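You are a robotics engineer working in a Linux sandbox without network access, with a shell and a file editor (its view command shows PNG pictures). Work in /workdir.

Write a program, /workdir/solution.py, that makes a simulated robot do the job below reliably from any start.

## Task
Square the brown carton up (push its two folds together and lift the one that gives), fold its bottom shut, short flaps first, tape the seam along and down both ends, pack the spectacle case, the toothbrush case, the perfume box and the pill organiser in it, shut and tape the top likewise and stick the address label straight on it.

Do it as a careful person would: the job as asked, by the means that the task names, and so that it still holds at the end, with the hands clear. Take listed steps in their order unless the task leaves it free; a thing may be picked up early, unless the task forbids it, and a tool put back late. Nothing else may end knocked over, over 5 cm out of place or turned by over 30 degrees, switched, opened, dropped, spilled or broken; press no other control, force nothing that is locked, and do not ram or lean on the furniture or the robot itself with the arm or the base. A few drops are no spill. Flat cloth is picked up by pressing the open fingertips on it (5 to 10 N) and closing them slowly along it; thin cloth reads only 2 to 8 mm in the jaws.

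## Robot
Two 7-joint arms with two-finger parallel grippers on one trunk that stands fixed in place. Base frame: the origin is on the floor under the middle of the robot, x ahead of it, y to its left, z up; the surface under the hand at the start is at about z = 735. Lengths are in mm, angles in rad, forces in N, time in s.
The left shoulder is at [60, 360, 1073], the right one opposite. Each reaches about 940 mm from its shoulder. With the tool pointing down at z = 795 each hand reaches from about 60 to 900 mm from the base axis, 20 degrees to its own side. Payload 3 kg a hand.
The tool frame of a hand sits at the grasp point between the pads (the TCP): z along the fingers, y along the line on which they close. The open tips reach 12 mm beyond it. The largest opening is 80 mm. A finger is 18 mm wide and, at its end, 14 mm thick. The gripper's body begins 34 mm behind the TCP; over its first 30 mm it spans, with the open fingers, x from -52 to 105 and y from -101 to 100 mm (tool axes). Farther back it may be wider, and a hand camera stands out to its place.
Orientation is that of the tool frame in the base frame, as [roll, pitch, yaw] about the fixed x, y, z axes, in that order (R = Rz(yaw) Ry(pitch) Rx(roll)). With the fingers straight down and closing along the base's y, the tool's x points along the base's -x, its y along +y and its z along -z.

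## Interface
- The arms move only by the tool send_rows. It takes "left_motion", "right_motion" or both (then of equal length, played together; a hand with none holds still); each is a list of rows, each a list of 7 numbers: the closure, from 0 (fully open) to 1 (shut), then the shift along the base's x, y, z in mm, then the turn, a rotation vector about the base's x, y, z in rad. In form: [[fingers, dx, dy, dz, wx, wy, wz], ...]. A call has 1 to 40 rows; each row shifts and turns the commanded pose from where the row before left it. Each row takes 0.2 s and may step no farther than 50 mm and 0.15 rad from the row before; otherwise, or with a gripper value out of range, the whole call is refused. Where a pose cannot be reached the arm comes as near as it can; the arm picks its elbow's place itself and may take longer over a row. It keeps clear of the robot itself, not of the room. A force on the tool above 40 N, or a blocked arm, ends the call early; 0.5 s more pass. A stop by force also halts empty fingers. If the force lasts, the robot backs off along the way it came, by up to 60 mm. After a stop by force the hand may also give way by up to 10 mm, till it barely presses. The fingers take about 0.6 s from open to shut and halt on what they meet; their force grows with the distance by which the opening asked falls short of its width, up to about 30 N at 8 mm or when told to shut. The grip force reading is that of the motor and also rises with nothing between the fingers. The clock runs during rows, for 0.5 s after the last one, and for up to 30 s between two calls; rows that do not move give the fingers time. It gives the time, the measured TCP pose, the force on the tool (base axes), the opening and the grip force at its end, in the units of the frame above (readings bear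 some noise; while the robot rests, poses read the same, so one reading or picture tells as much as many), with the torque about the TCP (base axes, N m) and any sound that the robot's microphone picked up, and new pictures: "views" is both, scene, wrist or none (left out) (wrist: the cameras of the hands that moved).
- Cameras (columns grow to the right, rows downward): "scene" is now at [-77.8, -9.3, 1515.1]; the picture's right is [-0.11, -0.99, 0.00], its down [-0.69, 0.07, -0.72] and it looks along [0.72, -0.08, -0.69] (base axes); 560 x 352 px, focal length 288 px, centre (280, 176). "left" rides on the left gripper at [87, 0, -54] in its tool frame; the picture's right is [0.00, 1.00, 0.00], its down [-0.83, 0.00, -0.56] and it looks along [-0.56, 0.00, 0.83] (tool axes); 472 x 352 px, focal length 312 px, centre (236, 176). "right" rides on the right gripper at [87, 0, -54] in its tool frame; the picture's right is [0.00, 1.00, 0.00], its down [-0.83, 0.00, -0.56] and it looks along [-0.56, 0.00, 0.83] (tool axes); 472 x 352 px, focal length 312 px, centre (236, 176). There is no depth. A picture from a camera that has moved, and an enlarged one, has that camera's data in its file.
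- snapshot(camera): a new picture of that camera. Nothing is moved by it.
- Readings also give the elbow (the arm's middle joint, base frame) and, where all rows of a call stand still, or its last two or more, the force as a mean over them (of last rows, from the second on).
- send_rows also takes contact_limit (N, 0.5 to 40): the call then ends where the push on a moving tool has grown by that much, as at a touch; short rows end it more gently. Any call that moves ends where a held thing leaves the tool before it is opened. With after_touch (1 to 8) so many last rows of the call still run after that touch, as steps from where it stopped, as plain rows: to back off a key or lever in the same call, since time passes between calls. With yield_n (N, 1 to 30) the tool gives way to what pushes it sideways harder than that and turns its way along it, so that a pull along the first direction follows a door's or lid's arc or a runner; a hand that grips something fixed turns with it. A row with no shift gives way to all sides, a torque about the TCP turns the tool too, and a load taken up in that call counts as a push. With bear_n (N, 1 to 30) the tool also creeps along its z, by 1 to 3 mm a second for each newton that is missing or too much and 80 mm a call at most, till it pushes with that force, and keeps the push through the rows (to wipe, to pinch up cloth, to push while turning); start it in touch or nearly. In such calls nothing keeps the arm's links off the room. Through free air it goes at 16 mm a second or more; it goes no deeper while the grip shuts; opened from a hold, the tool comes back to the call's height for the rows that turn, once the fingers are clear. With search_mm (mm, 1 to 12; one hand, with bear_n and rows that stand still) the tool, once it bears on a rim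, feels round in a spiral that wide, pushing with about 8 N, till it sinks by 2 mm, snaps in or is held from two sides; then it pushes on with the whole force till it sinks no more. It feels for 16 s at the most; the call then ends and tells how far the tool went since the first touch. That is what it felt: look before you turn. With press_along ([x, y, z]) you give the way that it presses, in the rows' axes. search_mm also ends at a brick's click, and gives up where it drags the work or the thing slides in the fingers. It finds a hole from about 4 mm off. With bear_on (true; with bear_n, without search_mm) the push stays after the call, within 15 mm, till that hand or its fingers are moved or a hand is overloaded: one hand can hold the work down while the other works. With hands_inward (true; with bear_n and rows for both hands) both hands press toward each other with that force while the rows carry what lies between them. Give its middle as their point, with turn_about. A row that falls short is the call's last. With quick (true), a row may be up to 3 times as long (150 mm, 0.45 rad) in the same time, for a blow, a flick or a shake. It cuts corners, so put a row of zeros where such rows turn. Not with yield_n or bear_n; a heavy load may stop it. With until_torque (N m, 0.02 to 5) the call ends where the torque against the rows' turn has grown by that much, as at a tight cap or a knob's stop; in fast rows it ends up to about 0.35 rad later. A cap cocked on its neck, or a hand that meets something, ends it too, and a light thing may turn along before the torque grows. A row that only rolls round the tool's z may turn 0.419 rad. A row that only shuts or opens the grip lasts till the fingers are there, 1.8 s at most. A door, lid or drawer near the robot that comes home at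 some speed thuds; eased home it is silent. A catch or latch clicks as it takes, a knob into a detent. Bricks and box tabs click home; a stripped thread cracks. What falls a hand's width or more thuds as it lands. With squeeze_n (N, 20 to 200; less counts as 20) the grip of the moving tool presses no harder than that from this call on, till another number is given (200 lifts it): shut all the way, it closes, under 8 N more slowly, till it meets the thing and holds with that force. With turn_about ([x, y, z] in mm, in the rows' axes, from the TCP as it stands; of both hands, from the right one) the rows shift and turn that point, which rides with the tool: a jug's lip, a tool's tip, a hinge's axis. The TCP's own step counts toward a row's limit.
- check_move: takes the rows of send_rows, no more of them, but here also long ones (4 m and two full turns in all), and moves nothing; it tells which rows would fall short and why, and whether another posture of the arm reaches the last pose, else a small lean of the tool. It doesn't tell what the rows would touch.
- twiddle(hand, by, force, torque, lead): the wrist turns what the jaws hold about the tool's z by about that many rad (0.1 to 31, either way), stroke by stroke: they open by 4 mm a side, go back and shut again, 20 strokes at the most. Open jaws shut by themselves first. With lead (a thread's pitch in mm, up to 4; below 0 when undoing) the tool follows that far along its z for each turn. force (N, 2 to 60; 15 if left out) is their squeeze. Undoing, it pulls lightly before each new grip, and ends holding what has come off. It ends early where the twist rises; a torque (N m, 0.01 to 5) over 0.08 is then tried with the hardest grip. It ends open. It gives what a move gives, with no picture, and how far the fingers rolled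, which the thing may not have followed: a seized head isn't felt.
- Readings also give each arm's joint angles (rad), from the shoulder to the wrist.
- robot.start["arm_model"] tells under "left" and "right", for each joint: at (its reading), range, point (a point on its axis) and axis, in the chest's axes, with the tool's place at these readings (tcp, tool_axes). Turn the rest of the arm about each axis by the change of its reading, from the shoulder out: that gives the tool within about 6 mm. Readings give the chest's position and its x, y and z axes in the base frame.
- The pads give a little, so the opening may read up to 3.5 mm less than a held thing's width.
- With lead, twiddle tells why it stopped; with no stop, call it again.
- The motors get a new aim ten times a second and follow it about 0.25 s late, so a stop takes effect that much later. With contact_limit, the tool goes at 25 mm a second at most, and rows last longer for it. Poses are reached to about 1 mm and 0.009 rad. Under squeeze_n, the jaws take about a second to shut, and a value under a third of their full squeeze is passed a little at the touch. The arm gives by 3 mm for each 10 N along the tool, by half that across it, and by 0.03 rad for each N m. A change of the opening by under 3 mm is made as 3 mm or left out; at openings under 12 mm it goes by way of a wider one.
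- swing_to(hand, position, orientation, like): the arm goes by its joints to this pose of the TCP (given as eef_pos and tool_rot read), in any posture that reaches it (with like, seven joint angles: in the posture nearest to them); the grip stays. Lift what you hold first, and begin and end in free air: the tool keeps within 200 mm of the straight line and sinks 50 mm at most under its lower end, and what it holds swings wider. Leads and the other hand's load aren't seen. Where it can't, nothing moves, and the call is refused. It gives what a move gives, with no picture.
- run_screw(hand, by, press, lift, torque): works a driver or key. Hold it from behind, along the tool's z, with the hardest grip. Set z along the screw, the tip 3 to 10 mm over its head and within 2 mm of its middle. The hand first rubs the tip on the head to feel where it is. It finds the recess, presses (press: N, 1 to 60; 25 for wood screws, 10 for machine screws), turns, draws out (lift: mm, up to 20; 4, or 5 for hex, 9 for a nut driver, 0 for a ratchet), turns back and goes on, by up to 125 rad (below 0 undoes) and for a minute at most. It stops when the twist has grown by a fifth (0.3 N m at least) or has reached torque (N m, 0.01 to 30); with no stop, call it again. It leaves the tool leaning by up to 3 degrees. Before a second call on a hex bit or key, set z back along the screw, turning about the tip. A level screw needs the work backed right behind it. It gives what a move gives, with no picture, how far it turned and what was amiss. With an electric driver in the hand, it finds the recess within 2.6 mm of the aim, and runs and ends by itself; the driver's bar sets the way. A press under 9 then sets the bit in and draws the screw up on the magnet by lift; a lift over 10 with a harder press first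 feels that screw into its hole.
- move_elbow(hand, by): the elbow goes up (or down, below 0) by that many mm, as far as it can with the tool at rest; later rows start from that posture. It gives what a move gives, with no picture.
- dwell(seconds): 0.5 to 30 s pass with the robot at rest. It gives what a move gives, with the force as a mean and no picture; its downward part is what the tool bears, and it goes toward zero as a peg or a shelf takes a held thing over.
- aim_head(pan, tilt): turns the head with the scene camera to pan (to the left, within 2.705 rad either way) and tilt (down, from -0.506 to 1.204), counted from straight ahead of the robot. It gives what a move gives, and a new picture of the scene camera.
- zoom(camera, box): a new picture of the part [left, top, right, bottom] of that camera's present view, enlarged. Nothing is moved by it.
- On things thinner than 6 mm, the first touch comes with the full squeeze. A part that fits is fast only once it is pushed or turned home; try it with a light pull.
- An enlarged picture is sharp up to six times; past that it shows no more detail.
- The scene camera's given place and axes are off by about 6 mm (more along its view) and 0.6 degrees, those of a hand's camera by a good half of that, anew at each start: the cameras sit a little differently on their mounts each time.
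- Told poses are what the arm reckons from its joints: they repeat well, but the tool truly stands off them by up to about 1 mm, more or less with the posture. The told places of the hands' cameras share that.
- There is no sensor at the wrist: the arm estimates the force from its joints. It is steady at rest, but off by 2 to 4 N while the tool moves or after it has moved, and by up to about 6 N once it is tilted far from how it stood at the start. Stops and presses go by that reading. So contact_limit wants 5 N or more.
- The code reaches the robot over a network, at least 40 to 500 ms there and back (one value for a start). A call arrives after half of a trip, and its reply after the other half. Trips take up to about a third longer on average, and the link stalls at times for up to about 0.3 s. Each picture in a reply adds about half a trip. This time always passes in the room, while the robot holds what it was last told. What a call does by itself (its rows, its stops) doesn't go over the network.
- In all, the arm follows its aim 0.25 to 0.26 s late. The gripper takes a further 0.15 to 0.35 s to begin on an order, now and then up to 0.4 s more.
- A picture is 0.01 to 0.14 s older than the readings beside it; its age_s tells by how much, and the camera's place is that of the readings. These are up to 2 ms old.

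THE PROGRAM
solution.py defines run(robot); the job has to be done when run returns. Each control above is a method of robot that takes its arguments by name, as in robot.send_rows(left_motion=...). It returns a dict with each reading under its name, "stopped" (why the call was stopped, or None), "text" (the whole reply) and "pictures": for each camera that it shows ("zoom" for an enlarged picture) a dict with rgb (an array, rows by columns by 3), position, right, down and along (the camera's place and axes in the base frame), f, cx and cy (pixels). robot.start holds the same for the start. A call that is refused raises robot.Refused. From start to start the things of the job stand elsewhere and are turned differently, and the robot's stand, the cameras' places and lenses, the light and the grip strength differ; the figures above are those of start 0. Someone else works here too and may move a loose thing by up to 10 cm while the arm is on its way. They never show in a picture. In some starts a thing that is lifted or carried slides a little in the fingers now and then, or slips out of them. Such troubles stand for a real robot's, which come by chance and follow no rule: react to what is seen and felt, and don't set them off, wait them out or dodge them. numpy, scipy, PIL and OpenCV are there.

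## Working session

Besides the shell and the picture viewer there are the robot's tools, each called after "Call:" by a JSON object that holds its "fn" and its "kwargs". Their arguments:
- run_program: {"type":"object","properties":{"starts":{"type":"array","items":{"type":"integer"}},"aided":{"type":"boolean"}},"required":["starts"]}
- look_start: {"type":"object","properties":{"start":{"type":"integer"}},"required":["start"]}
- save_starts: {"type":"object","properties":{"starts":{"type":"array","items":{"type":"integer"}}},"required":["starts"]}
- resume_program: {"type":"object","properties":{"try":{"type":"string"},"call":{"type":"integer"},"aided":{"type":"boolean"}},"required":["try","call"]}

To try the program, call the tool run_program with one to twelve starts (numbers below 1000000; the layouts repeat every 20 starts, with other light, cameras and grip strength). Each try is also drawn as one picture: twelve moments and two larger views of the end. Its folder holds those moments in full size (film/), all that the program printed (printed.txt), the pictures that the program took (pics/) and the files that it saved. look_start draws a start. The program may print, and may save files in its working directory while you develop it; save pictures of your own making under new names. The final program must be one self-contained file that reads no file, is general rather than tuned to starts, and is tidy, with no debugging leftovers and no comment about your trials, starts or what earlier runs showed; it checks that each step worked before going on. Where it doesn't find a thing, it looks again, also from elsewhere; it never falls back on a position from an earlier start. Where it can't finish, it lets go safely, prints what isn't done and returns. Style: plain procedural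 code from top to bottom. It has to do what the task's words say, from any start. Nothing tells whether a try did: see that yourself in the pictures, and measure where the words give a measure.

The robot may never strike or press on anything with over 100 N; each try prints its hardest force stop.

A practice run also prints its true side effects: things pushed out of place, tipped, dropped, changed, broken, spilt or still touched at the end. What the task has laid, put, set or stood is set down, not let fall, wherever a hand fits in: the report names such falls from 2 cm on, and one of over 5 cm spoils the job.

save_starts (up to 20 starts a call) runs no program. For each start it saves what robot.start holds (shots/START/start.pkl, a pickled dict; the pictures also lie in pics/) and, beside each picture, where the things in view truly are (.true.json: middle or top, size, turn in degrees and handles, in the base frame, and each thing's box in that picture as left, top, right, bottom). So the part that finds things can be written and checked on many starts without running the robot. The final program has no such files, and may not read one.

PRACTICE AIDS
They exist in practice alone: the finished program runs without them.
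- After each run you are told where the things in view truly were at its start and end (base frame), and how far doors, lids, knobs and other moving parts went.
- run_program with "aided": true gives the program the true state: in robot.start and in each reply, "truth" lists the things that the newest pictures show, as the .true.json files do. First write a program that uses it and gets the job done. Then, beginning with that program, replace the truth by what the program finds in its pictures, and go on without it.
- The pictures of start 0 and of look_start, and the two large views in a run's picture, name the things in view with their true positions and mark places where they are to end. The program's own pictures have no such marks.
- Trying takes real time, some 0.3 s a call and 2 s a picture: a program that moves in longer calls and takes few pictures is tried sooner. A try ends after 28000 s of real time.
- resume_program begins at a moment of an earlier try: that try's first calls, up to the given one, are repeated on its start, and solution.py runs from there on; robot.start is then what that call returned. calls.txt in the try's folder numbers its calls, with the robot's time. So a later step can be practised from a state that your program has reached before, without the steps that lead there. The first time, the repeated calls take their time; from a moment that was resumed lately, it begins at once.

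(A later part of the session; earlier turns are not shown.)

```bash
cd /workdir; cat src/d_see.py src/e_routes.py
```

```text
# ---------------------------------------------------------------- pictures

# Colours against the table's grey, as (least hue, most hue, least saturation, most saturation, least brightness).
COLOURS = {'carton': (15, 48, .25, 9, .08), 'tape': (20, 47, .78, 9, .1), 'gun': (-15, 50, .52, 9, .08),
           'hub': (-20, 17, .45, 9, .12),
           'spectacle case': (-170, -105, .22, 9, .1), 'perfume box': (-55, 4, .12, .55, .45),
           'toothbrush case': (155, 205, .32, 9, .1), 'pill organiser': (46, 75, .65, 9, .2),
           'label': (-180, 180, 0, .2, 1.35)}


def project(view, points, mount=None):
    """Pixels and depths of points; mount is the camera's error as a shift and a rotation vector."""
    mount = S['mount'][view['camera']] if mount is None else mount
    local = ((points - view['position']) @ view['axes'].T - mount[:3]) @ Rotation.from_rotvec(mount[3:]).as_matrix()
    depth = np.maximum(local[..., 2:], 5.)
    return view['f'] * local[..., :2] / depth + vec(view['cx'] - .5, view['cy'] - .5), depth[..., 0]


def on_level(view, pixel, z):
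    """Where the ray through a pixel meets the height z."""
    mount = S['mount'][view['camera']]
    ray = vec(pixel[0] + .5 - view['cx'], pixel[1] + .5 - view['cy'], view['f'])
    ray = Rotation.from_rotvec(mount[3:]).apply(ray) @ view['axes']
    origin = view['position'] + mount[:3] @ view['axes']
    return origin + ray * (z - origin[2]) / min(ray[2], -1e-6)


def sample(image, pixels):
    """An image's values at these pixels, and nan outside it."""
    grid = np.clip(pixels, -9, 9999).astype(np.float32).reshape(-1, 1 if pixels.ndim < 3 else pixels.shape[-2], 2)
    values = cv2.remap(image.astype(np.float32), grid, None, cv2.INTER_LINEAR, borderValue=(np.nan,) * 3)
    return values.reshape(pixels.shape[:-1] + image.shape[2:])


def silhouette(view, boxes):
    image = np.zeros(view['rgb'].shape[:2], np.uint8)
    for pixels in project(view, boxes)[0]:
        cv2.fillConvexPoly(image, cv2.convexHull(np.clip(pixels * 8, -1e5, 1e5).astype(np.int32)), 1, shift=3)
    return image


def hidden_by_robot(view):
    """The pixels that the robot itself covers."""
    hidden = np.zeros(view['rgb'].shape[:2], np.uint8)
    for hand in HANDS:
        p, R = pose(hand)
        half = S[hand + '_width'] / 2
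        fingers = [block((-11, side * (half - 1), -36), (11, side * (half + thick), tip), R.T, p)
                   for side in (1, -1) for thick, tip in ((18, 14), (30, -12))]
        hidden |= silhouette(view, np.array(fingers))
        if hand == view['camera']:
            continue
        arm = np.c_[arm_balls(hand, joints(hand)), ARM_RADII]
        limbs = [np.linspace(arm[i], arm[j], 6) for i, j in ((0, 1), (4, 5), (5, 7), (5, 8), (6, 9), (9, 10))]
        balls = np.vstack(limbs + [arm, hand_balls(p, R)[6:]])
        for pixel, depth, radius in zip(*project(view, balls[:, :3]), balls[:, 3]):
            if depth > radius and np.abs(pixel).max() < 1e4:
                cv2.circle(hidden, (int(pixel[0]), int(pixel[1])), int(view['f'] * (radius + 6) / depth), 1, -1)
    return hidden > 0


def make_view(camera, picture):
    view = dict(picture, camera=camera, axes=np.array([picture[k] for k in ('right', 'down', 'along')], float))
    view['hidden'] = hidden_by_robot(view)
    return view


def set_white(views):
    """Take a camera's grey from the middle of the table."""
    near, right, left = S['table']
    grid = np.mgrid[near + 20:near + 340:40j, right + 230:left - 100:60j].reshape(2, -1).T
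    points = np.c_[grid, np.full(len(grid), TABLE)]
    colours = np.vstack([sample(np.where(v['hidden'][..., None], np.nan, v['rgb']), project(v, points)[0]) for v in views])
    logs = np.log(colours[np.isfinite(colours).all(1)] + 5)
    greys = logs[np.ptp(logs, axis=1) < .28]
    white = np.median(greys if len(greys) > 20 else logs, axis=0)
    for reach in (.2, .12, .08):
        off = logs - white
        near = (np.ptp(off, axis=1) < reach) & (np.abs(off[:, 1]) < .3)
        white = np.median(logs[near], axis=0) if near.any() else white
    S['white'][views[0]['camera']] = np.exp(white) - 5


def mask(view, colour):
    """Which pixels have this colour."""
    if colour not in view:
        light = cv2.GaussianBlur(view['rgb'].astype(np.float32), (0, 0), .8) / S['white'][view['camera']]
        r, g, b = np.log(light + .02).transpose(2, 0, 1)
        x, y = (2 * r - g - b) / 6 ** .5, (g - b) / 2 ** .5
        hue0, hue1, pale, deep, dark = COLOURS[colour]
        saturation = np.hypot(x, y)
        view[colour] = (((np.degrees(np.arctan2(y, x)) - hue0) % 360 <= hue1 - hue0) & (saturation >= pale) & (saturation < deep)
                        & (light.max(2) > dark))
    return view[colour]


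def outline(view, boxes, colour, reach):
    """Match points on the outline of the boxes with the nearest border of the colour, within reach mm.

    Gives the points (as two corners and a share), the normals in mm a pixel, the matched pixels and the number tried.
    """
    pixels = project(view, boxes)[0]
    ends, shares = [], []
    for k, corners in enumerate(pixels):
        hull = cv2.convexHull(corners.astype(np.float32), returnPoints=False)[:, 0]
        for i, j in zip(hull, np.roll(hull, -1)):
            n = min(int(np.linalg.norm(corners[j] - corners[i]) / 5), 150)
            ends += [(8 * k + i, 8 * k + j)] * n
            shares += list((np.arange(n) + .5) / n)
    ends, shares = np.array(ends + [(0, 7)]), np.array(shares + [.5])[:, None]
    a, b = boxes.reshape(-1, 3)[ends.T]
    at, depth = project(view, a + (b - a) * shares)
    along = np.diff(pixels.reshape(-1, 2)[ends], axis=1)[:, 0]
    normal = along[:, ::-1] * vec(1, -1) / (np.linalg.norm(along, axis=1, keepdims=True) + 1e-9)
    scale = depth / view['f']
    offsets = np.linspace(-1, 1, 41) * np.maximum(reach / scale, 2.5)[:, None]
    lines = at[:, None] + offsets[..., None] * normal[:, None]
    seen = (sample(silhouette(view, boxes), at + 2.5 * normal) < .1) & (sample(view['hidden'], lines).sum(1) == 0)
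    profile = sample(cv2.GaussianBlur(mask(view, colour).astype(np.float32), (0, 0), 1), lines) - .5
    steps = (profile[:, :-1] >= 0) & (profile[:, 1:] < 0)
    rows, i = np.arange(len(at)), np.where(steps, np.abs(np.arange(40) - 19.5), 99).argmin(1)
    found = seen & steps[rows, i]
    part = profile[rows, i] / (profile[rows, i] - profile[rows, i + 1] + 1e-9)
    border = lines[rows, i] + part[:, None] * (lines[rows, i + 1] - lines[rows, i])
    return ends[found], shares[found], (normal * scale[:, None])[found], border[found], seen.sum()


def fit(model, guess, spread, colour, views, reaches=(14, 8, 4), cameras=()):
    """Fit model(*values) to the borders of a colour, and with it the mounts of the named cameras.

    The values stay within about spread of the guess. Gives them and the share of the outline that matches.
    """
    n = len(guess)
    values = np.r_[guess, np.zeros(6 * len(cameras))]
    prior = values.copy()
    spread = np.r_[spread, np.ravel([vec(4, 4, 7, .008, .008, .008) * (1 if c == 'scene' else .55) for c in cameras])]

    def errors(values):
        corners = model(*values[:n]).reshape(-1, 3)
        mounts = dict(zip(cameras, values[n:].reshape(-1, 6)))
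        out = []
        for view, (ends, shares, normal, border, _) in zip(views, matches):
            a, b = corners[ends.T]
            out.append(((project(view, a + (b - a) * shares, mounts.get(view['camera']))[0] - border) * normal).sum(1))
        return np.concatenate(out)

    def cost(values):
        off = errors(values)
        return np.r_[np.sign(off) * np.sqrt(np.log1p((off * 4 / reach) ** 2)), 2 * (values - prior) / spread]

    for reach in reaches:
        matches = [outline(view, model(*values[:n]), colour, reach) for view in views]
        values = least_squares(cost, values, x_scale=spread, max_nfev=12).x
        S['mount'].update(zip(cameras, values[n:].reshape(-1, 6)))
    return values[:n], (np.abs(errors(values)) < 2.5).sum() / max(sum(match[4] for match in matches), 25)


def search(model, starts, colour, views):
    """From each start, shift and turn the model till it covers the most of the colour; the best come first."""
    gains = [np.where(view['hidden'], 0, mask(view, colour) * 2 - 1).astype(np.int8) for view in views]

    def cover(values):
        boxes = model(*values)
        return sum((silhouette(view, boxes) * gain).sum() for view, gain in zip(views, gains))

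    results = []
    for start in starts:
        values = np.array(start, float)
        best = cover(values)
        for step in (24, 12, 6, 3):
            for _ in range(8):
                trials = values + np.eye(3, len(values))[[0, 1, 2, 0, 1, 2]] * vec(1, 1, .6, -1, -1, -.6)[:, None] * step
                scores = [cover(trial) for trial in trials]
                if max(scores) <= best:
                    break
                values, best = trials[np.argmax(scores)], max(scores)
        results.append((best, values))
    return [values for _, values in sorted(results, key=lambda result: -result[0])]


def patches(view, colour, z, area):
    """The places, at height z, of the patches of a colour that are about area mm2 large in the picture."""
    image = cv2.morphologyEx((mask(view, colour) & ~view['hidden']).astype(np.uint8), cv2.MORPH_OPEN, np.ones((2, 2), np.uint8))
    _, _, stats, middles = cv2.connectedComponentsWithStats(image)
    found = []
    for pixels, middle in zip(stats[1:, cv2.CC_STAT_AREA], middles[1:]):
        place = on_level(view, middle, z)
        ratio = pixels * (project(view, place)[1] / view['f']) ** 2 / area
        if .15 < ratio < 3 and 380 < place[0] < 1200 and abs(place[1]) < 850:
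            found.append((abs(np.log(ratio)), place))
    return [place for _, place in sorted(found, key=lambda patch: patch[0])[:4]]


# ---------------------------------------------------------------- routes

def tip_at(point, z, side, closure):
    """The waypoint that puts the middle between the fingertips on a point."""
    R = tool(z, side)
    return point - 12 * R[:, 2], R, closure


def raised(waypoint, shift):
    return (waypoint[0] + shift, *waypoint[1:])


def carton_axes(place, upright):
    """The seam's direction u, the direction w to its right, and points from the middle of the upper hinge lines."""
    u, w = heading(place[2])
    return u, w, lambda a, b, h: vec(place[0], place[1], TABLE + RIM[upright] + h) + u * a + w * b


def half_diagonal(angle):
    """How far the flat carton's two folds are from its middle when they have opened by this angle."""
    return np.hypot(HALF_LONG + HALF_WIDE * cos(angle), HALF_WIDE * sin(angle))


def squaring_routes(flat, goal):
    """Stages of (step, {hand: route}) that square the flat carton up and stand it at goal, bottom flaps up."""
    def pair(middle, frame, left, right, lean):
        ways = []
        for side, offset in ((1, left), (-1, right)):
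            R = frame @ turn(vec(1, 0, 0), -side * lean) @ tool(-UP, vec(0, side, 0))
            ways.append((middle + frame @ offset - R @ vec(-9, 0, 12), R, .45))
        return ways

    def folds(angle, push):
        """Where the two folds are when the walls have opened by this angle and the right fold has risen."""
        tilt = angle * .415
        return (vec(-12, 205 - 240 * (1 - cos(tilt)) - push, 3.5 + 240 * sin(tilt) + min(angle, 1)),
                vec(-12, -205 + 170 * (1 - cos(angle - tilt)) + push, 9 + 170 * sin(angle - tilt) - min(angle, 3)))

    def lying(angle, push, height=0):
        return pair(vec(flat[0], flat[1], TABLE + height), turn(UP, flat[2]), *folds(angle, push), 7)

    def carried(x, y, z, angle, lean, roll, yaw):
        half = half_diagonal(angle) - 2
        return pair(vec(x, y, z), turn(UP, yaw) @ turn(vec(0, 1, 0), roll), vec(-12, half, 0), vec(-12, -half, 0), lean)

    start = vec(flat[0], flat[1], TABLE) + turn(UP, flat[2]) @ (sum(folds(60, 3)) / 2 * vec(0, 1, 1))
    air, down = vec(goal[0] - 50, goal[1] + 40, 950), vec(goal[0], goal[1], TABLE + HALF_HIGH + FLAP + .5)
    yaw = goal[2] - 53
    keys = np.array([(*start, 60, 7, 0, flat[2]), (*(start + air)[:2] / 2, 940, 75, 50, 0, flat[2] / 2),
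                     (*air, 85, 90, 0, 0), (*air, 95, 90, 90, 0), (*down + 26 * UP, 126, 90, 90, yaw),
                     (*down, 126, 90, 90, yaw), (*down, 60, 90, 90, yaw)])
    stages = [(45, [lying(0, -9, 130)]), (15, [lying(0, -9, 45), lying(0, -9, 10)]), (5, [lying(0, -9)]), (4, [lying(0, 7)]),
              (5, [lying(6, 7), lying(12, 7), lying(20, 6), lying(28, 5)]), (10, [lying(45, 4), lying(60, 3)])]
    for a, b, n in zip(keys, keys[1:], (16, 12, 20, 14, 5, 20)):
        stages.append((45, [carried(*key) for key in np.linspace(a, b, n + 1)[1:]]))
    stages.append((45, [[raised(way, 150 * UP) for way in stages[-1][1][-1]]]))
    return [(step, {hand: [both[i] for both in ways] for i, hand in enumerate(HANDS)}) for step, ways in stages]


def bending_route(hand, place, shear, goal, angle):
    """One hand's part in pushing the standing carton's folds together till they open by this angle, and leaving it at goal."""
    def fold(place, opened, height):
        out = heading(place[2] + 35 - shear / 3)[0] * (1 if hand == 'left' else -1)
        middle = vec(place[0], place[1], TABLE + 150 + height)
        return tip_at(middle + out * half_diagonal(opened), -out * cos(15) - UP * sin(15), UP, .72)

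    return ([fold(place, 55 - shear, 150), fold(place, 55 - shear, 0), fold(place, 110, 0)]
            + [fold(goal, angle, 0), fold(goal, 55, 0), fold(goal, 55, 150)])


def tucking_route(hand, place, side):
    """One hand's part in bending a short bottom flap far inward, where it keeps the carton square."""
    u, w, at = carton_axes(place, False)
    out = u * np.sign(u[1]) * (1 if hand == 'left' else -1)

    def finger(angle):
        lean = np.interp(angle, [-20, 30, 128], [14, 20, 32])
        point = at(0, -26 * side, -CARD) + out * HALF_LONG + 46 * (UP * cos(angle) - out * sin(angle))
        point += (out * cos(angle) + UP * sin(angle)) * (CARD + 14 * abs(cos(angle + lean)))
        return tip_at(point, -out * sin(lean) - UP * cos(lean), w * side, 1.)

    above = raised(finger(-20), 70 * UP)
    return [above] + [finger(a) for a in (*np.linspace(-20, 128, 20), 110, 90, 70, 50)] + [above]


def dragging_routes(place, goal, upright, flaps):
    """Routes that pinch one of the flaps (0 to 3, standing up) and drag the carton to goal, clear of the table's edge."""
    routes = []
    spin = wrap(goal[2] - place[2])
    for flap in flaps:
        def pinch(share, height, closure):
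            x, y, yaw = place + share * vec(goal[0] - place[0], goal[1] - place[1], spin)
            inside = S['table'][0] + 118 - 2 * abs(yaw - 90) if 0 < share < 1 and not upright else 0
            u, w, at = carton_axes((max(x, inside), y, yaw), upright)
            if flap % 2:
                return at((2 - flap) * (HALF_LONG + CARD / 2), 0, 60 + height), tool(-UP, w), closure
            return at(0, (1 - flap) * (HALF_WIDE + CARD / 2), 67 + height), tool(-UP, u), closure

        route = [pinch(0, 90, .4), pinch(0, 0, .4)] + [pinch(s, 0, 1) for s in np.linspace(0, 1, 9)] + [pinch(1, 0, .4), pinch(1, 90, .4)]
        routes += [route, other_way(route)]
    return routes


def closing_routes(place, upright, flaps):
    """The parts of both hands in shutting the upper flaps, which stand at these angles."""
    u, w, at = carton_axes(place, upright)
    far, near = flaps[0], flaps[2]

    def level(depth, b, h, closure, pitch, roll=0):
        side = UP * cos(roll) - w * sin(roll)
        return tip_at(at(HALF_LONG - depth, b, h), -u * cos(pitch) - side * sin(pitch), side, closure)

    def pinch(angle, closure, depth=33):
        return level(depth, HALF_WIDE - 68 * sin(angle) + 1.75 * cos(angle), 68 * cos(angle) + 1.75 * sin(angle), closure, 8, angle)

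    def straddle(depth, b, h):
        return tip_at(at(depth + 40 - HALF_LONG, b, h) + 9 * leaning[:, 0], leaning[:, 2], w, 0.)

    def above(a, b, h):
        return tip_at(at(a, b, h), -UP, -u, 0.)

    def hook(angle, depth, gap):
        """One open finger behind the near long flap, depth below its edge."""
        edge = at(50, -HALF_WIDE, 0) + (w * sin(angle) + UP * cos(angle)) * FLAP - (w * cos(angle) - UP * sin(angle)) * CARD
        back, across = w * sin(angle * .45) + UP * cos(angle * .45), w * cos(angle * .45) - UP * sin(angle * .45)
        return tip_at(edge + across * (40 - gap) - back * depth, -back, -u, 0.)

    leaning = tool(w * sin(25) - UP * cos(25), w)
    near_short = [(-15, 10, 130), (-15, 10, 62), (-3, 10, 62), (29, 10, 55), (52, 6, 35), (56, 6, 29)]
    far_short = [(-25, 130), (-15, 58), (0, 58), (34, 54), (34, 25), (34, -8)]
    held = straddle(80, 2, -6)
    return {
        'shorts': {'left': [level(d, 40, h + 8.5, 1., 15) for d, h in far_short], 'right': [straddle(*x) for x in near_short]},
        'hold shorts': {'right': [straddle(63, 2, 11), straddle(80, 2, 7), held]},
        'reach long': {'left': [level(-20, 40, 25, 1., 15), pinch(far, .3, -20), pinch(far, .3)]},
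        'first long': {'left': [pinch(a, 1.) for a in np.linspace(far, 62, int((62 - far) / 8) + 1)]},
        'cross over': {'right': [raised(held, UP * h - w * 15) for h in (25, 125)] + [above(50, -57, 120)] * int(near < -20)
                       + [hook(near, -35, 16), hook(near, 22, 16)]},
        'second long': {'right': [hook(a, 16 - a / 10, 0) for a in np.arange(near + 10, -4, 10)]
                        + [above(50, 70 * sin(a) - 3.5 * cos(a) - 45, 70 * cos(a) + 3.5 * sin(a)) for a in (10, 20, 32, 43)] + [above(50, 0, 36)]},
        'let go': {'left': [pinch(62, .75), pinch(62, .75, -20)]},
        'press': {'right': [above(50, 0, 3)]},
        'reach seam': {'left': [level(-20, 0, 40, 0., 20), level(30, 0, 25, 0., 20)]},
        'take over': {'left': [level(30, 0, 3, 0., 20)]},
        'shift': {'right': [above(50, 0, 40), above(-85, 0, 40), above(-85, 0, 10)]},
        'press again': {'right': [above(-85, 0, -1)]}}


def hold(place, upright, beside, height):
    """The left hand's waypoint over the shut flaps: across the seam, or beside the way of the tape gun."""
    u, w, at = carton_axes(place, upright)
    a, b, bearing, lean, closure = (60, 60, 18, 45, .4) if beside else (58, -2, 42, 24, 0.)
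    out = w * cos(bearing) + u * sin(bearing)
    return tip_at(at(a, b, height + 2 + 9 * sin(lean)), -out * sin(lean) - UP * cos(lean), out, closure)


# The right hand's pose in the tape gun's frame, and the arm's posture at the beginning of a strip.
GUN_GRASP = vec(56, 0, 2.5), tool(vec(sin(28), 0, -cos(28)), vec(1, 0, 0))
TAPING_POSTURE = vec(1.35, .75, -1.5, 1.8, 1.86, .91, -1.52)


def taping_routes(place, upright):
    """The parts of the tape gun's way up one end, along the seam and down the other end, its roller just off the card."""
    u, w, at = carton_axes(place, upright)

    def roller(a, h, tilt):
        nose = -u * sin(tilt) - UP * cos(tilt)
        frame = np.column_stack([nose, np.cross(-w, nose), -w])
        return at(a, 0, h) + frame @ (GUN_GRASP[0] - ROLLER), frame @ GUN_GRASP[1], 1.

    parts = {'come': [(-160, 130, -10), (-160, 70, -25), (-152, -65, -25)],
             'first end': [(-142, -65, -25), (-140, -35, -25), (-139, -3, -25)],
             'first edge': [(-128, 16, -25), (-121, 20, -25)],
             'seam': np.linspace((-112, 18, -25), (-60, 18, 0), 6),
             'rest of seam': [*np.linspace((-30, 18, 4), (60, 18, 15), 4), *np.linspace((70, 18, 20), (112, 18, 38), 5)],
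             'second edge': [(122, 15, 50), (133, 13, 56), (140, 3, 58)],
             'second end': [(139, -9, 58), (138, -30, 58), (136, -63, 58)],
             'leave': [(170, -50, 50), (170, 60, 45), (60, 80, 15), (-160, 130, -10)]}
    return {name: [roller(*x) for x in ways] for name, ways in parts.items()}


def turning_route(hand, place, goal):
    """One hand's part in turning the carton over about a diagonal, with a corner between its fingers."""
    def corner(middle, bearing, roll, pitch, gap):
        axis = heading(bearing)[0]
        out = axis if hand == 'left' else -axis
        z = -out * cos(pitch) - UP * sin(pitch)
        return tip_at(middle + out * (135.3 + gap + 9 * sin(pitch)), z, turn(axis, roll) @ -UP, .55)

    first, last = (place[2] - 32.8) % 180, 92
    start, end = vec(place[0], place[1], TABLE + 126), vec(goal[0], goal[1], TABLE + 74)
    air = (start + end) / 2 + UP * 116
    return ([corner(start + 110 * UP, first, 0, 15, 50), corner(start, first, 0, 15, 30)]
            + [corner(start + h * UP, first, 0, 15, -3) for h in (0, 15)]
            + [corner(air, (first + last) / 2, roll, 0, -3) for roll in range(0, 181, 15)]
            + [corner(end + h * UP, last, 180, 15, gap) for h, gap in ((15, -3), (0, -3), (0, 35), (110, 55))])


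def spreading_route(hand, place, upright):
    """One hand's part in bending a long flap far outward, so that it stays out of the way."""
    u, w, at = carton_axes(place, upright)
    out = w * np.sign(w[1]) * (1 if hand == 'left' else -1)
    near = out[0] < 0

    def finger(angle):
        lean = np.interp(angle, [0, 60, 130], [30, 10, 10] if near else [0, -5, -5])
        point = at(0, 0, 0) + out * (HALF_WIDE - max(0, lean - angle) * .3) + np.interp(angle, [0, 60], [65, 55]) * (out * sin(angle) + UP * cos(angle))
        return tip_at(point + (UP * sin(angle) - out * cos(angle)) * 9 * abs(cos(angle + lean)), -out * sin(lean) - UP * cos(lean), out, 1.)

    return ([raised(finger(-10), 90 * UP + out * 80 * near), raised(finger(-10), 45 * UP)]
            + [finger(a) for a in (-10, 15, 30, 45, 60, 75, 90, 110, 130, 110, 90, 60)] + [raised(finger(60), 120 * UP)])
```

```bash
cd /workdir; cat src/f_move.py src/g_look.py src/i_label.py src/z_run.py
```

```text
# ---------------------------------------------------------------- moving

def call(name, **arguments):
    try:
        reply = getattr(S['robot'], name)(**arguments)
    except S['robot'].Refused as refusal:
        raise RuntimeError('%s was refused: %s' % (name, refusal))
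    S.update(reply)
    if 'left the tool' in (reply.get('stopped') or ''):
        S['held'] = {}
    return reply


def pose(hand):
    return vec(*S[hand + '_eef_pos']), Rotation.from_euler('xyz', S[hand + '_tool_rot']).as_matrix()


def joints(hand):
    return vec(*S[hand + '_joint angles'])


def other(hand):
    return HANDS[hand == 'left']


def move(routes, step=45, angle=.14, **options):
    """Play the hands' routes together. True if it ended at a touch that was asked for; any other stop is an error."""
    rows, aim = {hand: [] for hand in routes}, dict(S['aim'])
    for ways in zip(*routes.values()):
        changes = {}
        for hand, way in zip(routes, ways):
            changes[hand] = np.r_[way[0] - aim[hand][0], Rotation.from_matrix(way[1] @ aim[hand][1].T).as_rotvec()]
            aim[hand] = way[:2]
            S['closure'][hand] = way[2] if len(way) > 2 else S['closure'][hand]
        n = int(max(max(np.linalg.norm(c[:3]) / step, np.linalg.norm(c[3:]) / angle) for c in changes.values()) - 1e-6) + 1
        for hand in routes:
            rows[hand] += [np.r_[S['closure'][hand], changes[hand] / n].tolist()] * n
    count = len(rows[hand])
    for part in np.array_split(np.arange(count), (count + 39) // 40):
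        stopped = call('send_rows', **{hand + '_motion': rows[hand][part[0]:part[-1] + 1] for hand in routes}, **options)['stopped']
        if stopped:
            break
    for hand in routes:
        S['aim'][hand] = pose(hand) if stopped or 'bear_n' in options else aim[hand]
    if stopped and 'as much as was asked' not in stopped:
        raise RuntimeError('a move was stopped: ' + stopped)
    return bool(stopped)


def go(hand, *route, **options):
    return move({hand: route}, **options)


def shift(hand, by, **options):
    return go(hand, raised(S['aim'][hand], by), **options)


def grip(hand, closure, **options):
    go(hand, (*S['aim'][hand], closure), **options)
    return S[hand + '_width']


def bear_down(hand, force):
    """Press down and keep the push while the other hand works."""
    go(hand, *[S['aim'][hand]] * 8, bear_n=force, press_along=[0, 0, -1], bear_on=True)


def lift_off(hand, by):
    """End such a push."""
    shift(hand, by, step=15)
    S['aim'][hand] = pose(hand)


def crowding(gap, wanted):
    return 10 * np.clip(1 - gap / wanted, 0, None) ** 2


def room_boxes():
    """The wall to the right of the table and the door frame that stands out from it."""
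    near, right, _ = S['table']
    return [block((-500, right - 500, 0), (1500, right - 15, 2500)), block((-500, right - 500, 0), (near + 10, right + 105, 2500))]


def strain(hand, q, avoid=()):
    """How near the postures come to the joints' limits, the room, the things and the balls to avoid."""
    margin = np.minimum(q - LIMITS[:, 0], LIMITS[:, 1] - q)
    margin[..., 3] = np.minimum(margin[..., 3], q[..., 3] - .45)
    balls = arm_balls(hand, q)
    boxes = room_boxes() + [box for name in ('carton', 'label') for box in S['boxes'].get(name, ())]
    gap = np.minimum(distance(balls, boxes), balls[..., 2] - TABLE - 45) - ARM_RADII
    cost = crowding(margin, .35).sum(-1) + crowding(gap.min(-1), 30)
    if len(avoid):
        squares = (balls ** 2).sum(-1)[..., None] - 2 * balls @ avoid[:, :3].T + (avoid[:, :3] ** 2).sum(1)
        cost += crowding(((np.sqrt(np.maximum(squares, 0)) - avoid[:, 3]).min(-1) - ARM_RADII).min(-1), 50)
    return cost


def plan(hand, routes, avoid=(), like=None):
    """The easiest of the routes, as (cost, the posture to begin it in, route)."""
    best = (np.inf, None, None)
    for route in routes:
        poses = dense(route)
        q = postures(hand, *poses[0])
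        if len(q):
            path = track(hand, q, poses)
            miss = np.linalg.norm(chain(hand, path)[-1][0] - np.array([p for p, _ in poses])[:, None], axis=-1)
            cost = (strain(hand, path, avoid) + miss ** 2).max(0)
            if like is None:
                cost += .5 * (path[..., 1:3] ** 2).sum(-1).mean(0) + .05 * ((q - REST) ** 2).sum(1)
            else:
                cost += 10 * ((q - like) ** 2).sum(1)
            if cost.min() < best[0]:
                best = (cost.min(), q[cost.argmin()], route)
    return best


def swing_straight(hand, q, splits=3):
    """Go to a posture by the joints, in halves where the whole way is refused."""
    p, R = chain(hand, q)[-1]
    try:
        reply = call('swing_to', hand=hand, position=p.tolist(), orientation=Rotation.from_matrix(R).as_euler('xyz').tolist(), like=q.tolist())
    except RuntimeError:
        if not splits:
            raise
        swing_straight(hand, (joints(hand) + q) / 2, splits - 1)
        return swing_straight(hand, q, splits - 1)
    S['aim'][hand] = pose(hand)
    if reply['stopped']:
        raise RuntimeError('a swing was stopped: ' + reply['stopped'])


def swing(hand, q):
    """Go to a posture, by way of higher ones if the straight way comes near something."""
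    def higher(q):
        p, R = chain(hand, q)[-1]
        return np.clip(track(hand, q, between((p, R), (p + 120 * UP, R), 40, 1))[-1, 0], LIMITS[:, 0] + .1, LIMITS[:, 1] - .1)

    def cost(way):
        path = np.vstack([np.linspace(a, b, 14)[1:] for a, b in zip([now] + way, way)])
        fingers = np.vstack([hand_balls(p, R) for p, R in zip(*chain(hand, path)[-1])])
        apart = np.linalg.norm(fingers[:, None, :3] - arm[:, :3], axis=-1) - fingers[:, 3:] - arm[:, 3]
        return strain(hand, path, arm).max() + crowding(min(room(fingers, boxes), apart.min()), 30) + .5 * len(way)

    now = joints(hand)
    if np.abs(q - now).max() < .02:
        return
    arm = np.vstack([np.c_[arm_balls(other(hand), joints(other(hand))), ARM_RADII], hand_balls(*pose(other(hand)))])
    boxes = room_boxes() + things()
    ways = [[q], [higher(q), q], [higher(now), q], [higher(now), higher(q), q], [REST, q], [higher(now), REST, higher(q), q]]
    for posture in min(ways, key=cost):
        if np.abs(posture - joints(hand)).max() > .01:
            swing_straight(hand, posture)


def enter(hand, routes, **options):
    """Swing to the beginning of the easiest route and give that route."""
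    cost, q, route = plan(hand, routes, **options)
    if cost > 100:
        raise RuntimeError('out of the reach of the %s arm' % hand)
    swing(hand, q)
    go(hand, route[0])
    return route


def rest(*hands):
    for hand in hands or HANDS:
        swing(hand, REST)


def set_down(hand, there):
    """Lower what a hand holds till it touches or is there, let it go and go up again."""
    above = S['aim'][hand]
    if go(hand, raised(there, 25 * UP), step=5, contact_limit=10):
        raise RuntimeError('something is in the way of what the hand holds')
    go(hand, raised(there, -3 * UP), step=3, contact_limit=6)
    del S['held'][hand]
    grip(hand, 1 - (S[hand + '_width'] + 10) / 80, squeeze_n=200)
    go(hand, above, step=25)


def let_go(*hands):
    """Set down what these hands still hold, open them and take them out of the way."""
    for hand in hands:
        S['aim'][hand] = pose(hand)
    if len(S['held']) == 2:
        S['held'] = {}
        move({hand: [raised(S['aim'][hand], (TABLE + 70 - S['aim'][hand][0][2]) * UP)] for hand in HANDS}, 5, contact_limit=10)
    for hand in hands:
        if hand in S['held'] and S[hand + '_width'] > 5:
            shift(hand, 100 * UP, step=20)
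            set_down(hand, enter(hand, [[raised(S['held'][hand], 200 * UP), S['held'][hand]]])[1])
        S['held'].pop(hand, None)
        grip(hand, min(S['closure'][hand], .7), squeeze_n=200)
        if S['aim'][hand][0][2] < TABLE + 330:
            shift(hand, 10 * UP - 45 * S['aim'][hand][1][:, 2], step=10)
            shift(hand, 90 * UP, step=25)
    rest(*hands)


def attempt(step, *arguments, hands=HANDS, tries=3):
    """Do a step; where it goes wrong, let go with these hands and begin it again."""
    for _ in range(tries - 1):
        try:
            return step(*arguments)
        except RuntimeError as trouble:
            print('Trying again, because', trouble)
            let_go(*hands)
    return step(*arguments)


# ---------------------------------------------------------------- finding things

def head_view():
    S['head'] = make_view('scene', call('snapshot', camera='scene')['pictures']['scene'])
    return S['head']


def zoom_view(place, z, half):
    """An enlarged picture of the head camera that spans half mm to either side of a place."""
    pixel, depth = project(S['head'], vec(place[0], place[1], z))
    whole = vec(*S['head']['rgb'].shape[1::-1]) / 2
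    size = whole * min(half * S['head']['f'] / depth / whole[0], 1)
    middle = np.clip(pixel, size, 2 * whole - size)
    box = np.r_[middle - size, middle + size].astype(int).tolist()
    return make_view('scene', call('zoom', camera='scene', box=box)['pictures']['zoom'])


def hand_view(hand):
    return make_view(hand, call('snapshot', camera=hand)['pictures'][hand])


def views_round(hand, place, stations):
    """A hand's pictures of a place, taken from above at these (bearing toward its own side, height)."""
    outs = [heading(bearing if hand == 'left' else -bearing)[0] for bearing, _ in stations]
    route = [(vec(place[0], place[1], z) + 200 * out, tool(-UP, out), 0.) for out, (_, z) in zip(outs, stations)]
    views = []
    for waypoint in enter(hand, [route]):
        go(hand, waypoint)
        views.append(hand_view(hand))
    rest(hand)
    if hand not in S['white']:
        set_white(views)
    return views


def table_edges(view):
    """The table's near, right and left edge, where its top stands out most from the floor."""
    def rise(profile):
        return np.nan_to_num(profile[6:] - profile[:-6])

    x, y = np.arange(440., 1040, 4), np.arange(-980., 720, 4)
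    points = np.stack([*np.meshgrid(x, y, indexing='ij'), np.full((len(x), len(y)), TABLE)], -1)
    grey = sample(view['rgb'].min(2), project(view, points)[0])
    near = x[3 + rise(np.percentile(grey[:72, 95:295], 70, axis=1)).argmax()]
    steps, y = rise(np.percentile(grey[(x > near + 10) & (x < near + 300)], 70, axis=0)), y[3:-3]
    fitting = np.abs(y - y[:, None] - TABLE_LENGTH) < 50
    right, left = np.unravel_index(((steps[:, None] - steps) * fitting).argmax(), fitting.shape)
    return near, y[right], y[left]


def looks(name):
    """How a thing looks: its model, colour, height, area in a picture and the yaws to try."""
    if name in ITEMS:
        (length, width, height), rounding = ITEMS[name]
        return (lambda x, y, yaw: brick(x, y, yaw, (length - rounding, width - rounding, height)),
                name, TABLE + height / 2, .7 * length * (width + height), (0, 60, 120))
    return {'flat carton': (flat_carton, 'carton', TABLE + 8, 72000, (0,)),
            'tape gun': (gun, 'gun', TABLE + GUN_HEIGHT, 17000, (-90, 30, 150)),
            'label': (label, 'label', TABLE + LABEL_HEIGHT, 4500, (0,))}[name]


def sightings(name, hands):
    """Ever wider looks for a thing, as (views, places where it may be)."""
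    _, colour, z, area, _ = looks(name)
    half = 140 + .7 * area ** .5
    if name in S['place']:
        yield [zoom_view(S['place'][name], z, half)] + [hand_view(hand) for hand in hands], [S['place'][name]]
    rest(*hands or HANDS)
    for spot in patches(head_view(), colour, z, area):
        yield [zoom_view(spot, z, half)], []
    for hand in hands or HANDS:
        for y in (0, 330 if hand == 'left' else -330):
            yield views_round(hand, (760, y), [(180, 1100)]), []


def note(name, place):
    S['place'][name] = place
    if name in ITEMS:
        S['boxes'][name] = brick(*place, ITEMS[name][0])
    else:
        S['boxes'][name] = {'flat carton': flat_carton, 'tape gun': gun, 'label': feeder}[name](*place)
    return place


def locate(name, *hands):
    """Find a thing on the table with the head camera and those of these hands, and note where it is."""
    model, colour, z, area, yaws = looks(name)
    for views, starts in sightings(name, hands):
        starts += [(*spot[:2], yaw) for spot in patches(views[0], colour, z, area) for yaw in yaws]
        fits = [fit(model, guess, (50, 50, 30), colour, views) for guess in search(model, starts, colour, views)[:2]]
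        place, match = max(fits, key=lambda result: result[1], default=(None, 0))
        if match > .5:
            return note(name, place)
    raise RuntimeError('the %s is not to be seen' % name)


def measure_carton(flaps, *hands):
    """Measure the standing carton, whose upper flaps should stand at these angles. Gives its place and their angles."""
    def model(*values):
        return carton(*values, upright=S['upright'])

    guess, z = S['place']['carton'], TABLE + RIM[S['upright']] - 40
    for wide in (False, True):
        views = [zoom_view(guess, z, 450 if wide else 300)] + [hand_view(hand) for hand in hands]
        starts = [(*spot[:2], yaw) for spot in patches(views[0], 'carton', z, 60000) for yaw in range(0, 180, 45)] if wide else [guess]
        start = search(model, [(*place, *flaps, 0) for place in starts + [guess] * wide], 'carton', views)[0]
        values, match = fit(model, start, (30, 30, 15, 12, 12, 12, 12, 8), 'carton', views, (14, 8, 4, 4))
        if match > .55:
            if not 0 <= values[2] < 180:
                values = np.r_[values[:2], values[2] % 180, np.roll(values[3:7], 2), values[7]]
            S['place']['carton'], S['boxes']['carton'], S['shear'] = values[:3], model(*values), values[7]
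            return values[:3], values[3:7]
    raise RuntimeError('the carton does not stand as it should')


def things(*but):
    """The boxes of all known things but these."""
    return [box for name, boxes in S['boxes'].items() if name not in but for box in boxes]


def roomiest(wish, xs, ys, gap):
    """The place, shifted from wish by one of the xs and ys, that best keeps gap(shift) at 15 mm or more."""
    shifts = [vec(x, y, 0) for x in xs for y in ys]
    return wish + max(shifts, key=lambda by: min(gap(by), 15) - .06 * np.linalg.norm(by))


# ---------------------------------------------------------------- the label

def peeling_route(place):
    """The left hand's way to the label's free end, where it pinches it, and off the feeder with it."""
    u, w = heading(place[2])
    return [tip_at(vec(place[0], place[1], TABLE + LABEL_HEIGHT + h) + u * (a - 57), u * cos(32) - UP * sin(32), -w, closure)
            for a, h, closure in ((-40, 150, .6), (-20, 3, .6), (15, 3, .6), (15, 10, 1.), (0, 30, 1.), (-30, 170, 1.))]


def labelling_routes(place, lane):
    """The hands' parts in laying the label along one long flap, far end first, and rubbing it down."""
    u, w, at = carton_axes(place, True)

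    def pinch(a, h, closure=1., pitch=42):
        return tip_at(at(a, lane, h + 2), -u * cos(pitch) - UP * sin(pitch), w, closure)

    def finger(a, h, lean, closure=1.):
        return tip_at(at(a, lane, h + 2 + 9 * sin(lean)), u * sin(lean) - UP * cos(lean), -u, closure)

    return {'lay': {'left': [pinch(8, 150), pinch(8, 90), pinch(12, 74), pinch(28, 56), pinch(40, 36), pinch(45, 18)]},
            'pin': {'right': [finger(-60, 110, 25), finger(-34, 20, 25), finger(-34, 3, 25)]},
            'leave': {'left': [pinch(45, 22, .85), pinch(85, 24, .85), pinch(130, 120, .85)]},
            'rub': {'right': [finger(a, 0, 0) for a in (-45, 55)]}}


def take_label():
    route = approach('label', lambda place: {'left': [peeling_route(place), other_way(peeling_route(place))]})['left']
    go('left', route[1], step=20)
    go('left', route[2], step=5)
    go('left', route[3], step=2)
    grip('left', 1.)
    go('left', *route[4:], step=8)
    return route


def stick_label():
    place, _ = measure_carton(SHUT)
    route = take_label()
    parts = labelling_routes(place, -43)
    if route[0][1][2, 1] * parts['lay']['left'][0][1][2, 1] < 0:
        for name in ('lay', 'leave'):
            parts[name]['left'] = other_way(parts[name]['left'])
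    enter('left', [parts['lay']['left'] + parts['leave']['left']])
    enter('right', [parts['pin']['right'] + parts['rub']['right']])
    for i, way in enumerate(parts['lay']['left'][1:]):
        go('left', way, step=6); peek('lay%d' % i)
    move(parts['pin'], 10)
    bear_down('right', 8); peek('pin')
    for i, way in enumerate(parts['leave']['left']):
        go('left', way, step=5 if i < 2 else 20); peek('leave%d' % i)
    rest('left')
    lift_off('right', 30 * UP); peek('lifted')
    rest('right'); peek('end')


def peek(tag):
    save(zoom_view(S['place']['carton'], 860, 170), 'L_' + tag); t = TR.get('address label'); u, w, at = carton_axes(S['place']['carton'], True); c = vec(*t['centre']) - at(0, 0, 0)
    log(tag, 'label a %.0f b %.0f' % (c @ u, c @ w), wrap(t['yaw'] + 90 - S['place']['carton'][2]), t.get('tilt'), t.get('foot_top_z'), 'address label' in S['seen'], S['left_contact_force'], S['right_contact_force'])


# ---------------------------------------------------------------- the job

def begin(robot):
    S.update(robot.start, robot=robot, place={}, boxes={}, white={}, held={}, upright=False,
             mount={camera: np.zeros(6) for camera in ('scene',) + HANDS}, closure=dict.fromkeys(HANDS, 0.))
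    S['aim'] = {hand: pose(hand) for hand in HANDS}


# What is to be done, how often it may be begun, and the step with its arguments.
STEPS = [('find the things', 2, survey), ('open the carton', 3, square_up), ('square the carton up', 2, bend_square),
         ('bend the short bottom flaps in', 2, tuck_short_flaps),
         ('fold the bottom shut', 3, fold), ('tape the bottom', 1, tape), ('turn the carton over', 2, turn_over),
         ('spread the top flaps', 2, spread), *[('pack the ' + name, 4, pack, name) for name in ITEMS],
         ('fold the top shut', 3, fold), ('tape the top', 1, tape), ('stick the label on', 1, stick_label)]
```

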